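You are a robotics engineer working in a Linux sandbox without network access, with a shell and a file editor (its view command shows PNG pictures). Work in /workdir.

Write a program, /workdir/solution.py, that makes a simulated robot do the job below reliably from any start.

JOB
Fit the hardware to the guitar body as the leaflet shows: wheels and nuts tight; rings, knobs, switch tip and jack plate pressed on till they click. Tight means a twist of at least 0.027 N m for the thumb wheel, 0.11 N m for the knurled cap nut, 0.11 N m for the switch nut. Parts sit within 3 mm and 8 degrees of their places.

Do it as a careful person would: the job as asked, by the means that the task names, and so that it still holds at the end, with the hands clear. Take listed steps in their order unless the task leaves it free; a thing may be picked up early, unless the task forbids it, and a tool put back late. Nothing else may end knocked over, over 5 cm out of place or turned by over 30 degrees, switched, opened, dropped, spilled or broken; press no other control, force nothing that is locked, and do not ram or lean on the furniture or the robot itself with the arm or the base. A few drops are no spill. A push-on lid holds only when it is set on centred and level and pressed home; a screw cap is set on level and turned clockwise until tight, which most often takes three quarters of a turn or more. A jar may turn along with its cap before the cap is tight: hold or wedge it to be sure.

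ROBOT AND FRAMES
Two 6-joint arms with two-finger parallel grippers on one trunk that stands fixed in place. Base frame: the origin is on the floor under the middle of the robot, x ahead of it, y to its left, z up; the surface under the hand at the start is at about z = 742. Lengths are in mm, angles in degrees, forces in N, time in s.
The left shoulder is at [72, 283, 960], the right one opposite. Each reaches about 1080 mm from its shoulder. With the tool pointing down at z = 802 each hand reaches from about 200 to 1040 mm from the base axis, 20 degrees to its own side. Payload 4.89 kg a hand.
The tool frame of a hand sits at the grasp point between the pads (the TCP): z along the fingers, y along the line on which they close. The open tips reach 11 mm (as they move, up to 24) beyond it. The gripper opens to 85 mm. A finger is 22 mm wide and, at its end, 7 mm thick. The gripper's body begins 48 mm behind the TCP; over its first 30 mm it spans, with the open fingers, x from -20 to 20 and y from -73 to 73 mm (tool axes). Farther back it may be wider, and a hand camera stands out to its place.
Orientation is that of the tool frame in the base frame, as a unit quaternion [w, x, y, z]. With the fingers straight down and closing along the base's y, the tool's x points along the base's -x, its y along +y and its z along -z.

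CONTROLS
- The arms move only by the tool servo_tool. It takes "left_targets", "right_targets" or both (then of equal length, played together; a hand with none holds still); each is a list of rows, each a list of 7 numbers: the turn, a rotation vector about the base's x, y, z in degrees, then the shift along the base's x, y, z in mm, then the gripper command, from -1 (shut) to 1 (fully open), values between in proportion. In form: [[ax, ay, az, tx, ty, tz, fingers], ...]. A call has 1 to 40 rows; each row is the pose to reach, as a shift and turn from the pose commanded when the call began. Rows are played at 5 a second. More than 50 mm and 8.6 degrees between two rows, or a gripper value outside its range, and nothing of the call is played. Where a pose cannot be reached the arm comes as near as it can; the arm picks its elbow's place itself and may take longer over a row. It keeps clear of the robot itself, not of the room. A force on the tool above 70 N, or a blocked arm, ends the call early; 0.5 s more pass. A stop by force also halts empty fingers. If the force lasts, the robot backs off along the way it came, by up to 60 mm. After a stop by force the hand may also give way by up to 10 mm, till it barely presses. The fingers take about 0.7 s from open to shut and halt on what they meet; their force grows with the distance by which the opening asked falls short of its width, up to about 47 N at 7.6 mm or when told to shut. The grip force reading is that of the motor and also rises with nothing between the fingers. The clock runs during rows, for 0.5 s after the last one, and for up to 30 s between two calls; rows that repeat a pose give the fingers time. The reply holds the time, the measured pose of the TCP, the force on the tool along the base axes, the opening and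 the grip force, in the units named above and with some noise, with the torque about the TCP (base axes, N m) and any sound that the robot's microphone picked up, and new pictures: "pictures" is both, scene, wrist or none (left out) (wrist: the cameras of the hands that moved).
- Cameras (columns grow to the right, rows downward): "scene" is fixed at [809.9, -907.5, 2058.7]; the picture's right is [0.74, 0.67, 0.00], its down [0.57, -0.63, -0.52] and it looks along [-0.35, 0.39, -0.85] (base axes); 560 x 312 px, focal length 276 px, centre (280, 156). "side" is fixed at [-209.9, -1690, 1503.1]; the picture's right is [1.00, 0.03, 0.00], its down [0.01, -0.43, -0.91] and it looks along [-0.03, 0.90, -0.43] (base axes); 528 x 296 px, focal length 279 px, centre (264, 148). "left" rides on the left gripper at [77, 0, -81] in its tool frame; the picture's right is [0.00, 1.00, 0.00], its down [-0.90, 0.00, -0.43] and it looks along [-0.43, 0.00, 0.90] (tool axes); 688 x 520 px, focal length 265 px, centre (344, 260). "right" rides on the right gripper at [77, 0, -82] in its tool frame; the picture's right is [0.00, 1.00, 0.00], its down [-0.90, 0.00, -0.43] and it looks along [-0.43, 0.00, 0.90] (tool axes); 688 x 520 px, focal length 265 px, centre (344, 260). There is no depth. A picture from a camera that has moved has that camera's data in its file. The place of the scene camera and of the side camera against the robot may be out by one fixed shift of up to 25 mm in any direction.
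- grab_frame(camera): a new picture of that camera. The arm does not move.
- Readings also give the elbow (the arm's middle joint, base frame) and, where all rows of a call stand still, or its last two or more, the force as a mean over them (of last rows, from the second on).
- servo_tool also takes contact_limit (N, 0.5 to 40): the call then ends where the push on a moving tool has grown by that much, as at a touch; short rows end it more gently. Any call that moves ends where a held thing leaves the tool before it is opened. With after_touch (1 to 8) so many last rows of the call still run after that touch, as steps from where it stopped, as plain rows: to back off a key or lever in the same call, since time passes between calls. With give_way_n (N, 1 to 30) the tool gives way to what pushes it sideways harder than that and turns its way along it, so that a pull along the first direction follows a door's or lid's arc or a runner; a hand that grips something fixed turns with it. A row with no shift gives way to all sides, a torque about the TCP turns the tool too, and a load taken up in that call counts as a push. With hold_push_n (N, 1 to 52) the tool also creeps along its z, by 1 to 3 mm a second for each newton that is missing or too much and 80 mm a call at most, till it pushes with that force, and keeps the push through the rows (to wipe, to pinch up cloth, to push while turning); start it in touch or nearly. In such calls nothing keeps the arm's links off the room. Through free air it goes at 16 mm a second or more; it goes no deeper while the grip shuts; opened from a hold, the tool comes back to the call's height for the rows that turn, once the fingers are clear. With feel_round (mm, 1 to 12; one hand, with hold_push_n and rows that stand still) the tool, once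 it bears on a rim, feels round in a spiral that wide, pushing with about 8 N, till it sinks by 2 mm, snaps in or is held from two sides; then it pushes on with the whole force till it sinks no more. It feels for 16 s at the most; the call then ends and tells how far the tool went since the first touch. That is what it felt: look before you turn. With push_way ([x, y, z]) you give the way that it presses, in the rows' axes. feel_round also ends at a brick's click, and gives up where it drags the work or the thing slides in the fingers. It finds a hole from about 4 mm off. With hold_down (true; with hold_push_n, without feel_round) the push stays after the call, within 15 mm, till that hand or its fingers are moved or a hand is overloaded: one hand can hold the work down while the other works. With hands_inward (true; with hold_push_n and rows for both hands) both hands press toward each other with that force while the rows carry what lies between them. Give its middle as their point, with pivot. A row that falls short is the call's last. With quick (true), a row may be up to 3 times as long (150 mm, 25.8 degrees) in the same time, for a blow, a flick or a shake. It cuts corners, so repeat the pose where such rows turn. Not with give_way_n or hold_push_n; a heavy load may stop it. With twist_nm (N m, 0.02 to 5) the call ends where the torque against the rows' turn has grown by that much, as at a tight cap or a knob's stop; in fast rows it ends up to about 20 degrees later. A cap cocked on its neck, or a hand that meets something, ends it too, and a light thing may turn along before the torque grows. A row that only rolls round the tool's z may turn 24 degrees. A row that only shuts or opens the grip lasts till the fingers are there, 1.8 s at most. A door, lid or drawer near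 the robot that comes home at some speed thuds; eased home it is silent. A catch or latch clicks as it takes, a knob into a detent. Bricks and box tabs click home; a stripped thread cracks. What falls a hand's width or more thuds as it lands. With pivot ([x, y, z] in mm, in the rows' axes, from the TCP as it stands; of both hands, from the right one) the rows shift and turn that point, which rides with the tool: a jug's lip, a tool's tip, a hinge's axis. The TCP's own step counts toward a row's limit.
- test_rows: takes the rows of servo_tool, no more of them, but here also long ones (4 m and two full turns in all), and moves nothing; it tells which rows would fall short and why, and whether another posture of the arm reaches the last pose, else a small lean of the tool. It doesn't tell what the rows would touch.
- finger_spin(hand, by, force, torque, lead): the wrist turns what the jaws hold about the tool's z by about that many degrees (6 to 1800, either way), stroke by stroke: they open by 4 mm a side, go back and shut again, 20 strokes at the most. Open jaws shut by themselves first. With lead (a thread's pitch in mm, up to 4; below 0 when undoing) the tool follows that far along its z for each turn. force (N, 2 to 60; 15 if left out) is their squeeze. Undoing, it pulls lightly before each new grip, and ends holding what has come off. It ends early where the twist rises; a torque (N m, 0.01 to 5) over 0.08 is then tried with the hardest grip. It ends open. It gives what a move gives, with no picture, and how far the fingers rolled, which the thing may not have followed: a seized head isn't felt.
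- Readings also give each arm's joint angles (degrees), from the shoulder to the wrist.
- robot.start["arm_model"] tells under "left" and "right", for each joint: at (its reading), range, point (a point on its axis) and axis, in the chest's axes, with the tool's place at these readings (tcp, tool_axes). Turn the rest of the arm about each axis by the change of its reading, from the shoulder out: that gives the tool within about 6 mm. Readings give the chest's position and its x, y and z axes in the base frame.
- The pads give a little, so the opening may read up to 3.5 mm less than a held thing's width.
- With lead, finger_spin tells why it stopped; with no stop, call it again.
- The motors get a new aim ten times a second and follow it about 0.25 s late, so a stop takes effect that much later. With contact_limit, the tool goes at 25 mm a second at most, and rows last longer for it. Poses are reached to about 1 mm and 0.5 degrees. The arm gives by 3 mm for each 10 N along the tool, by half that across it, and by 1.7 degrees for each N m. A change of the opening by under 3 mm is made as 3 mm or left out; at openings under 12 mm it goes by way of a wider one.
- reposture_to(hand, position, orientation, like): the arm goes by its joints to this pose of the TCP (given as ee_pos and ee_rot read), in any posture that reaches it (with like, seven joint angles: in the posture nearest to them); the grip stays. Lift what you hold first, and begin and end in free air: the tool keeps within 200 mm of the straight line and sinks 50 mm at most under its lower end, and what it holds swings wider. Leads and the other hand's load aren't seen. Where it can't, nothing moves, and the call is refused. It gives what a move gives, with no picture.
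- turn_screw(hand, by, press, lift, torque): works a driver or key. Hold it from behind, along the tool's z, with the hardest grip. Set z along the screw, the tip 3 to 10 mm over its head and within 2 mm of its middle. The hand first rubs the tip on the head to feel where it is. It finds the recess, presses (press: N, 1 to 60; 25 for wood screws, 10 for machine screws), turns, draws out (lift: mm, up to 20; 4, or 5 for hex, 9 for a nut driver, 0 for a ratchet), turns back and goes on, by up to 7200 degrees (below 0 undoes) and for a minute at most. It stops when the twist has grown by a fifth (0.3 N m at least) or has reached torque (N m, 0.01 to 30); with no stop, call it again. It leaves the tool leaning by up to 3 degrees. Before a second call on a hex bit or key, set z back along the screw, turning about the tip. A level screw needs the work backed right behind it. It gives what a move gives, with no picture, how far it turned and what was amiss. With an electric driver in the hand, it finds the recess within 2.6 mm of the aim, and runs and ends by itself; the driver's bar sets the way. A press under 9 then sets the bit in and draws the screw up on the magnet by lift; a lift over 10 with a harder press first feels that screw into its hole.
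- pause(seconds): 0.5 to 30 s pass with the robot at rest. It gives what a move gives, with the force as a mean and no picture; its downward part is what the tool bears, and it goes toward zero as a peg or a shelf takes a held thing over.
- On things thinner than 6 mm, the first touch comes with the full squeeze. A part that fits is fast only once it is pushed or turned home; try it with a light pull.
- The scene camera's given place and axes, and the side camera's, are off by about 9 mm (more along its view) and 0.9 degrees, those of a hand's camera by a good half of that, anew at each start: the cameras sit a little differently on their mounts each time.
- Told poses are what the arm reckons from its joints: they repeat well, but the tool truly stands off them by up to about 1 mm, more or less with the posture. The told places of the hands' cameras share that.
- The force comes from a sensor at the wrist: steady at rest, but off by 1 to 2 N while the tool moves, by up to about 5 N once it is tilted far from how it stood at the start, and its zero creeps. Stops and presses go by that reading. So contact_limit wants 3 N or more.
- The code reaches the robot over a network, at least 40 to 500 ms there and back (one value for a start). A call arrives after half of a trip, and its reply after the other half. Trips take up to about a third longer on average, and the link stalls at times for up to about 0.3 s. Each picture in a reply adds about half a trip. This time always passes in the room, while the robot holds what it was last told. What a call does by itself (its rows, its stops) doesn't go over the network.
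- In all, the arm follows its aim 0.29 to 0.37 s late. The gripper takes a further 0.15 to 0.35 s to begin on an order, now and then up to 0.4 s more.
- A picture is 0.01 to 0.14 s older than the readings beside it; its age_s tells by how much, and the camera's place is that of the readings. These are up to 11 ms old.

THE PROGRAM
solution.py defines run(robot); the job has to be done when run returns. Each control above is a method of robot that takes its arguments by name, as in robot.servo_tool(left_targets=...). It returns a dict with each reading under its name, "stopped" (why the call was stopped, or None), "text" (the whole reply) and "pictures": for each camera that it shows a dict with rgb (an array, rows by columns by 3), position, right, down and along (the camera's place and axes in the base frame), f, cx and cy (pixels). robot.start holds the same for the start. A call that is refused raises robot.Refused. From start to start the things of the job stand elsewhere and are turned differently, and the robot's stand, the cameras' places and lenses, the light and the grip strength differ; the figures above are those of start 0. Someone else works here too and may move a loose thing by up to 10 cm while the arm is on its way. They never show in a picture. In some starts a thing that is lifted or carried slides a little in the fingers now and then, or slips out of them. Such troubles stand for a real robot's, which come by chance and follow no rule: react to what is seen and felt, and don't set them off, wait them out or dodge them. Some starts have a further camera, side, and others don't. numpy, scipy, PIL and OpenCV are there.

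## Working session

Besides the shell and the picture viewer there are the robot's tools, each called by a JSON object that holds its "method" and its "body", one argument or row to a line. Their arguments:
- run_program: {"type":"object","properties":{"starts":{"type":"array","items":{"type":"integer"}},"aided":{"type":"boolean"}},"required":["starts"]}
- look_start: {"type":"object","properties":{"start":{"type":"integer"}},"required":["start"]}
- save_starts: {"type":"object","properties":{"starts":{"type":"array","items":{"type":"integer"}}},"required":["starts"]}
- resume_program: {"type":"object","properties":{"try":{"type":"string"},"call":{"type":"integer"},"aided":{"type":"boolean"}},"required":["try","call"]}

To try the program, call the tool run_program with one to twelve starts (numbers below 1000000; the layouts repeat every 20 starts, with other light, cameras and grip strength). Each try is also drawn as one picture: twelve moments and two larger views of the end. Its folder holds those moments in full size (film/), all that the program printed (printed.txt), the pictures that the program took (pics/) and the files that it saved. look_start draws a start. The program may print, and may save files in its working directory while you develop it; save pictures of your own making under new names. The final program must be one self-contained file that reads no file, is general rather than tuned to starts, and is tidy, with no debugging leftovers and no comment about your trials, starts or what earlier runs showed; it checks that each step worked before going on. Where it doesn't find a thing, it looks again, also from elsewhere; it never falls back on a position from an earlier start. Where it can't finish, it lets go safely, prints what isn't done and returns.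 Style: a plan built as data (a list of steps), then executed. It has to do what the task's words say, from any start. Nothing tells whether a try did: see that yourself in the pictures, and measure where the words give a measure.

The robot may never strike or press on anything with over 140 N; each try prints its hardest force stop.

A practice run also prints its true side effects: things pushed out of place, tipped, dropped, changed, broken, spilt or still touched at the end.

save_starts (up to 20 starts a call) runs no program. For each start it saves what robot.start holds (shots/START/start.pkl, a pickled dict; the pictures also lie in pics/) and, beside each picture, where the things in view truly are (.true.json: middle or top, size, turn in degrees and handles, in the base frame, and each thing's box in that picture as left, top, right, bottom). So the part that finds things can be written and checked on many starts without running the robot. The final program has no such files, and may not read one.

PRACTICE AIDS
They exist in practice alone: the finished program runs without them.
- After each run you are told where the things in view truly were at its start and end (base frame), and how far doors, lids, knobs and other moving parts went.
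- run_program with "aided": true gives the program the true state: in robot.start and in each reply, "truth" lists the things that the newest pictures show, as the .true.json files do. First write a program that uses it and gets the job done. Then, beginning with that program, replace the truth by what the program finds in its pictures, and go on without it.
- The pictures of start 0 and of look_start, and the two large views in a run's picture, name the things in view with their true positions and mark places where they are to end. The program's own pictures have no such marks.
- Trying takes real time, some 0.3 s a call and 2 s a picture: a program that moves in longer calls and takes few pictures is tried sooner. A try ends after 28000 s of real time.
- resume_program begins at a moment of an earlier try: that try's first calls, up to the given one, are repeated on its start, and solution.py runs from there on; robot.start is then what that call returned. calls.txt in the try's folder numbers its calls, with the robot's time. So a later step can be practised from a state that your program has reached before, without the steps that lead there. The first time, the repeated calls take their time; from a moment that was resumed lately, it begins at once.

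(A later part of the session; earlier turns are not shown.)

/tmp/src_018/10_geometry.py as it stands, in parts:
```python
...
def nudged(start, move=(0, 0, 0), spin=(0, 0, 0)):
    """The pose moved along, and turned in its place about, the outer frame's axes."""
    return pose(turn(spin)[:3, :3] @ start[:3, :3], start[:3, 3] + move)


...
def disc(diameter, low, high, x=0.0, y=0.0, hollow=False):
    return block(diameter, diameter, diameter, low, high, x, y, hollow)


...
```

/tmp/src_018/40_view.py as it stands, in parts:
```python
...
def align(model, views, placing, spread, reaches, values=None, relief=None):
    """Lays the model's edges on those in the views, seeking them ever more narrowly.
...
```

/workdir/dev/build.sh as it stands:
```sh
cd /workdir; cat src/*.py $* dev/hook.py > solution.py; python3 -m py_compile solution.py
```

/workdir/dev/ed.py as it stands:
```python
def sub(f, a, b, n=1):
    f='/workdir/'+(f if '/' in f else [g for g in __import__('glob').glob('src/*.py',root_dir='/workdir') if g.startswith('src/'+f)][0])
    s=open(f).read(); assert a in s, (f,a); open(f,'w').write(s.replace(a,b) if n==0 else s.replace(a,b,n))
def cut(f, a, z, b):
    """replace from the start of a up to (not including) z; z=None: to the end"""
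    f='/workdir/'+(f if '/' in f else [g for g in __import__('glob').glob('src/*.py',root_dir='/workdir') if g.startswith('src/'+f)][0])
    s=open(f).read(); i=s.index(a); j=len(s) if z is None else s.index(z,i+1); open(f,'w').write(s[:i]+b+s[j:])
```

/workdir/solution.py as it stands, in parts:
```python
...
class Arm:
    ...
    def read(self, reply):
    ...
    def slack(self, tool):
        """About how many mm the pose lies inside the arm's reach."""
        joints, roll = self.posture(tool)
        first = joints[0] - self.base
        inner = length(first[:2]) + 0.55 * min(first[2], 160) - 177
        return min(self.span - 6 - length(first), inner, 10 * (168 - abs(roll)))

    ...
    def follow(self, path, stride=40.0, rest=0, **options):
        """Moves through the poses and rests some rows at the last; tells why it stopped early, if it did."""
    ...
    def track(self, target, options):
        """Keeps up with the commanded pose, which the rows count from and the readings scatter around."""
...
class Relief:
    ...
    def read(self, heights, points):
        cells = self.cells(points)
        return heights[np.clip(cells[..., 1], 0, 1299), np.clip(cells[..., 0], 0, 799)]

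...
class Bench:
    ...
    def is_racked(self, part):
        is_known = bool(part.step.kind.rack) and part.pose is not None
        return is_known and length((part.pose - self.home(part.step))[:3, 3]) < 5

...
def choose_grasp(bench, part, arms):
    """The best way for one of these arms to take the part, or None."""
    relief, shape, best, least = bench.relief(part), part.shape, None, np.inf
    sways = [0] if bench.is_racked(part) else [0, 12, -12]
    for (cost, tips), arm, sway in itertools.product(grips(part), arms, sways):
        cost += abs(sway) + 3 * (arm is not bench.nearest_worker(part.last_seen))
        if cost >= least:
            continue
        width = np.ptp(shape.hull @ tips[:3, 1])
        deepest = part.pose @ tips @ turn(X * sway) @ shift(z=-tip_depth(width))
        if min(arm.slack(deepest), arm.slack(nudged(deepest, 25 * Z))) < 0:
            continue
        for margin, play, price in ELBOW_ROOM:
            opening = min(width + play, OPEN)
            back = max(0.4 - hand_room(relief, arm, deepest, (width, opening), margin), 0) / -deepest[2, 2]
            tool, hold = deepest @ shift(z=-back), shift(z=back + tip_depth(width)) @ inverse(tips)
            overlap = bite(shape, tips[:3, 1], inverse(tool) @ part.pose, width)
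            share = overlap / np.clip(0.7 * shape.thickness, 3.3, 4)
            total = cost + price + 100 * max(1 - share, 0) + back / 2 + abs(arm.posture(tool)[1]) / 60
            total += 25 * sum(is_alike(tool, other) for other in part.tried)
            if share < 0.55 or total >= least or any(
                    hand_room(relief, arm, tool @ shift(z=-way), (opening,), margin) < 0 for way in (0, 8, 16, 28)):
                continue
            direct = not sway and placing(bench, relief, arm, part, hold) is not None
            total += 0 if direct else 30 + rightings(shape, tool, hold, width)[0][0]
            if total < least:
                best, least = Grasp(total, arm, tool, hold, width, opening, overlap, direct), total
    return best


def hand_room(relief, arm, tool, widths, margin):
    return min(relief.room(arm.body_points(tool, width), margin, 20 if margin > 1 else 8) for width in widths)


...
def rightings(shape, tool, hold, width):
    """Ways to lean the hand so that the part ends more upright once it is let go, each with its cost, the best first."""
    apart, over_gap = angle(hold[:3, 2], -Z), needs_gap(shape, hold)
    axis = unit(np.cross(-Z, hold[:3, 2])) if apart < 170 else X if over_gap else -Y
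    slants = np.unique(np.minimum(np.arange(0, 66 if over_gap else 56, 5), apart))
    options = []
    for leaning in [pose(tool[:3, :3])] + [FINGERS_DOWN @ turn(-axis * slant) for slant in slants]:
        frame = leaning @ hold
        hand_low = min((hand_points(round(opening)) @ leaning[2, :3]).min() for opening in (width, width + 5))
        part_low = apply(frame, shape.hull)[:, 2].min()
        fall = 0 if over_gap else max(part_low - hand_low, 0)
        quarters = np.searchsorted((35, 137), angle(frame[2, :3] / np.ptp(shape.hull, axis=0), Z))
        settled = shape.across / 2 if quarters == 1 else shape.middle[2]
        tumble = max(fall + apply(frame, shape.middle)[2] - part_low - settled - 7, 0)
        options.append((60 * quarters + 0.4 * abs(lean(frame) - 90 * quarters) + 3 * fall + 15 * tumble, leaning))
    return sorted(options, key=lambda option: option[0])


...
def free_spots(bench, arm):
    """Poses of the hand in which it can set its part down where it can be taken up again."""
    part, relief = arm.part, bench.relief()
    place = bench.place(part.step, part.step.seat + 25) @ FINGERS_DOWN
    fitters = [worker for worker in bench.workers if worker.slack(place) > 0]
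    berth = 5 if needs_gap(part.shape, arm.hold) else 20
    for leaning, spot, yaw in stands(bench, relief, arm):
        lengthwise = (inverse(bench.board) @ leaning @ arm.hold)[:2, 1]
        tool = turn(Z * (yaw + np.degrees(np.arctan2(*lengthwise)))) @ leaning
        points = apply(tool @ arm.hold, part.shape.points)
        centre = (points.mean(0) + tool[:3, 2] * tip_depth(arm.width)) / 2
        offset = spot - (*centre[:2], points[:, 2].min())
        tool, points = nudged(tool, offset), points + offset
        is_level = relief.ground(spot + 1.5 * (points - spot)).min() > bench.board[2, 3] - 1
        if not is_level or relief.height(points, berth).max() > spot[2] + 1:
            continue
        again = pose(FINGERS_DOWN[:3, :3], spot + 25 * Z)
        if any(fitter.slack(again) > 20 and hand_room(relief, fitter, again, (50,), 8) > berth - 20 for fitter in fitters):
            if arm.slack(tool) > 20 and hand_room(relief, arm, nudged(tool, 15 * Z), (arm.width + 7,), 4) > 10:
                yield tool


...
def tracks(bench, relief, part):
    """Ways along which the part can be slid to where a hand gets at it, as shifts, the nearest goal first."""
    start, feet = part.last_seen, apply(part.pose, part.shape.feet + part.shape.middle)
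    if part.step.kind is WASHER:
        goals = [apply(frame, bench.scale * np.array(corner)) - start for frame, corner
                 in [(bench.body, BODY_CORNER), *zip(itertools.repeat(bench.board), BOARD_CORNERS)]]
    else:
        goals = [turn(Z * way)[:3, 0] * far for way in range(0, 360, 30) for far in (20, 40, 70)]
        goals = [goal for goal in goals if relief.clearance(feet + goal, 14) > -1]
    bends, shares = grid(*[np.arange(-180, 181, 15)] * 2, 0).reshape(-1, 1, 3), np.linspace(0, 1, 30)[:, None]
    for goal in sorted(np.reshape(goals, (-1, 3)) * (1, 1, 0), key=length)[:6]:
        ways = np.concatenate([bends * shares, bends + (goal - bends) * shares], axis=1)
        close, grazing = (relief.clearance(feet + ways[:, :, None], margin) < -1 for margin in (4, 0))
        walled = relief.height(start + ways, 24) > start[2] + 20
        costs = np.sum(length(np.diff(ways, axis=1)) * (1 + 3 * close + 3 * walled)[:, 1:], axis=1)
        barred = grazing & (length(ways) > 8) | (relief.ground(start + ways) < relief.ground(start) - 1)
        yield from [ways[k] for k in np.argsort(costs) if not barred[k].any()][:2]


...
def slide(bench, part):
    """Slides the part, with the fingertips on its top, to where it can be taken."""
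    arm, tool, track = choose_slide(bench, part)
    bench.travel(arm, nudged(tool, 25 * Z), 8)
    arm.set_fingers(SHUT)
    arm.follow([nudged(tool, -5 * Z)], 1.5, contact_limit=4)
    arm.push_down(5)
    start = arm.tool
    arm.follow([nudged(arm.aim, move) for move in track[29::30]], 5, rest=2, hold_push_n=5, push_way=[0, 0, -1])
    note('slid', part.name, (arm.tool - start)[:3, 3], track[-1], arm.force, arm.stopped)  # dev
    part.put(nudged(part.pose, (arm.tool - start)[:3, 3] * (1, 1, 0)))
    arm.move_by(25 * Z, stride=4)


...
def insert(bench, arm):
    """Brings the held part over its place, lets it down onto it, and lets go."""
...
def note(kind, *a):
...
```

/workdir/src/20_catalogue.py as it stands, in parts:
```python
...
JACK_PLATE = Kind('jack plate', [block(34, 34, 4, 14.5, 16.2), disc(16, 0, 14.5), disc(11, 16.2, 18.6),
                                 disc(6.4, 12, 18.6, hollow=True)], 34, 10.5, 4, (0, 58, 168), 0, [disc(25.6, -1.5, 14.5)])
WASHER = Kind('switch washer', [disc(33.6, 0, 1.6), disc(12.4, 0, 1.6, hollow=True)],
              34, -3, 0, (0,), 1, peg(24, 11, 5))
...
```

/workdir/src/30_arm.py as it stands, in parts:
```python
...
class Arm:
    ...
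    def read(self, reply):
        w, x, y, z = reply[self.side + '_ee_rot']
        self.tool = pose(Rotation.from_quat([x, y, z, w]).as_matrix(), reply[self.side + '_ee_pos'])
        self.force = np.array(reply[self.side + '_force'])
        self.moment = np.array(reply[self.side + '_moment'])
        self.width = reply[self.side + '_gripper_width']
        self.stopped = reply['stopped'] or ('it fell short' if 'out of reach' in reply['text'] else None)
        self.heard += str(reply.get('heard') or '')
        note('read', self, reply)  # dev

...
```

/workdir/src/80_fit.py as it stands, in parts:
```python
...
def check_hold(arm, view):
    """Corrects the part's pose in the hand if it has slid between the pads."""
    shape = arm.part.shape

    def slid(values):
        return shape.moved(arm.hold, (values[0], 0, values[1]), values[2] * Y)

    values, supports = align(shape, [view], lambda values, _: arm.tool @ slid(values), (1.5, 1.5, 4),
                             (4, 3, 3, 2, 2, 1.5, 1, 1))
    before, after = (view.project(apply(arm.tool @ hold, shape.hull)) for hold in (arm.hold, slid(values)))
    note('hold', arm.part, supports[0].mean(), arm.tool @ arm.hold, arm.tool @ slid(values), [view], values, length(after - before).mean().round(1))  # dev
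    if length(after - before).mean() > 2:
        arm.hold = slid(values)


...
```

```bash
cd /workdir && cp -r src /tmp/src_019 && cat > /tmp/e.py <<'EOF'
import sys; sys.path.insert(0,'dev')
from ed import *
sub('20',"""disc(6.4, 12, 18.6, hollow=True)], 34, 10.5, 4, (0, 58, 168), 0, [disc(25.6, -1.5, 14.5)])""",
"""disc(6.4, 12, 18.6, hollow=True)],
                  34, 10.5, 4, (0, 58, 168), 0, [disc(25.6, -1.5, 14.5)])""")
sub('70','''"""Ways to lean the hand so that the part ends more upright once it is let go, each with its cost, the best first."""''',
'''"""Ways to lean the hand so that the part ends more upright once it is let go, with their costs, the best first."""''')
sub('70',"""        if any(fitter.slack(again) > 20 and hand_room(relief, fitter, again, (50,), 8) > berth - 20 for fitter in fitters):
""","""        if any(each.slack(again) > 20 and hand_room(relief, each, again, (50,), 8) > berth - 20 for each in fitters):
""")
sub('80',"""    arm.follow([nudged(arm.aim, move) for move in track[29::30]], 5, rest=2, hold_push_n=5, push_way=[0, 0, -1])
""","""    arm.follow([nudged(arm.aim, bend), nudged(arm.aim, goal)], 5, rest=2, hold_push_n=5, push_way=[0, 0, -1])
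""")
sub('80',"""    start = arm.tool
    arm.follow([nudged(arm.aim, bend)""","""    start, bend, goal = arm.tool, track[len(track) // 2], track[-1]
    arm.follow([nudged(arm.aim, bend)""")
sub('70','''"""Ways along which the part can be slid to where a hand gets at it, as shifts, the nearest goal first."""''',
'''"""Ways with one bend along which the part can be slid to where a hand gets at it, the nearest goal first."""''')
sub('70',"""    sways = [0] if bench.is_racked(part) else [0, 12, -12]
""","""    sways = [0] if bench.is_racked(part) else [0, 12, -12]
    least_bite = 0.9 if shape.kind is WASHER else 0.55
""")
sub('70',"if share < 0.55 or total","if share < least_bite or total")
EOF
python3 /tmp/e.py; tail -c 100 src/10_geometry.py | od -c | tail -3; head -c 20 src/20_catalogue.py | od -c | head -2
cat > dev/final.sh <<'EOF'
cd /workdir; cat src/*.py | grep -v '# dev$' > solution.py; python3 -m py_compile solution.py
grep -n 'note(' solution.py; awk 'length>120 {print FNR": "length}' solution.py
python3 - <<'PY'
import ast,re,collections
s=open('/workdir/solution.py').read(); t=ast.parse(s)
print('lines',s.count('\n'),'triple blank',[s[:m.start()].count('\n') for m in re.finditer(r'\n{4,}',s)])
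words=collections.Counter(re.findall(r'[A-Za-z_]\w*',s))
for n in ast.walk(t):
    if isinstance(n,(ast.FunctionDef,ast.ClassDef)) and words[n.name]<2: print('unused',n.name)
    if isinstance(n,ast.Attribute) and isinstance(n.ctx,ast.Store) and not any(isinstance(m,ast.Attribute) and m.attr==n.attr and isinstance(m.ctx,ast.Load) for m in ast.walk(t)): print('unused attr',n.attr)
    if isinstance(n,(ast.FunctionDef,ast.Module)):
        st={m.id for m in ast.walk(n) if isinstance(m,ast.Name) and isinstance(m.ctx,ast.Store)}|({a.arg for a in n.args.args} if isinstance(n,ast.FunctionDef) else set())
        ld={m.id for m in ast.walk(n) if isinstance(m,ast.Name) and isinstance(m.ctx,ast.Load)}
        if st-ld-{'_','self'}: print('unused in',getattr(n,'name','module'),st-ld-{'_','self'})
PY
EOF
sh dev/final.sh
```

```text
0000120   e   p   ]   ,       o   u   t   l   i   n   e   [   k   e   e
0000140   p   ]  \n  \n
0000144
0000000  \n  \n   #       -   -   -   -   -   -   -   -   -   -   -   -
0000020   -   -   -   -
lines 1790 triple blank [205]
unused in module {'WRIST_JOINTS'}
unused in check_hold {'supports'}
unused in lay {'part', 'bench', 'arm'}
unused attr moment
```

```bash
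cd /workdir && python3 - <<'EOF'
import sys; sys.path.insert(0,'dev')
from ed import *
s=open('src/10_geometry.py').read().rstrip('\n')+'\n'; open('src/10_geometry.py','w').write(s)
sub('30',"self.moment = np.array(reply[self.side + '_moment'])\n","self.moment = np.array(reply[self.side + '_moment'])  # dev\n")
sub('80',"""    values, supports = align(shape, [view], lambda values, _: arm.tool @ slid(values), (1.5, 1.5, 4),
                             (4, 3, 3, 2, 2, 1.5, 1, 1))""","""    values, _ = align(shape, [view], lambda values, _: arm.tool @ slid(values), (1.5, 1.5, 4),
                      (4, 3, 3, 2, 2, 1.5, 1, 1))""")
sub('80',"note('hold', arm.part, supports[0].mean()","note('hold', arm.part, _[0].mean()")
EOF
sh dev/final.sh; sh dev/build.sh; df -h /workdir | tail -1; du -sh runs
```

```text
lines 1788 triple blank []
unused in module {'WRIST_JOINTS'}
unused in lay {'arm', 'part', 'bench'}
/dev/vda        252G   14G   68G  17% /
12G	runs
```

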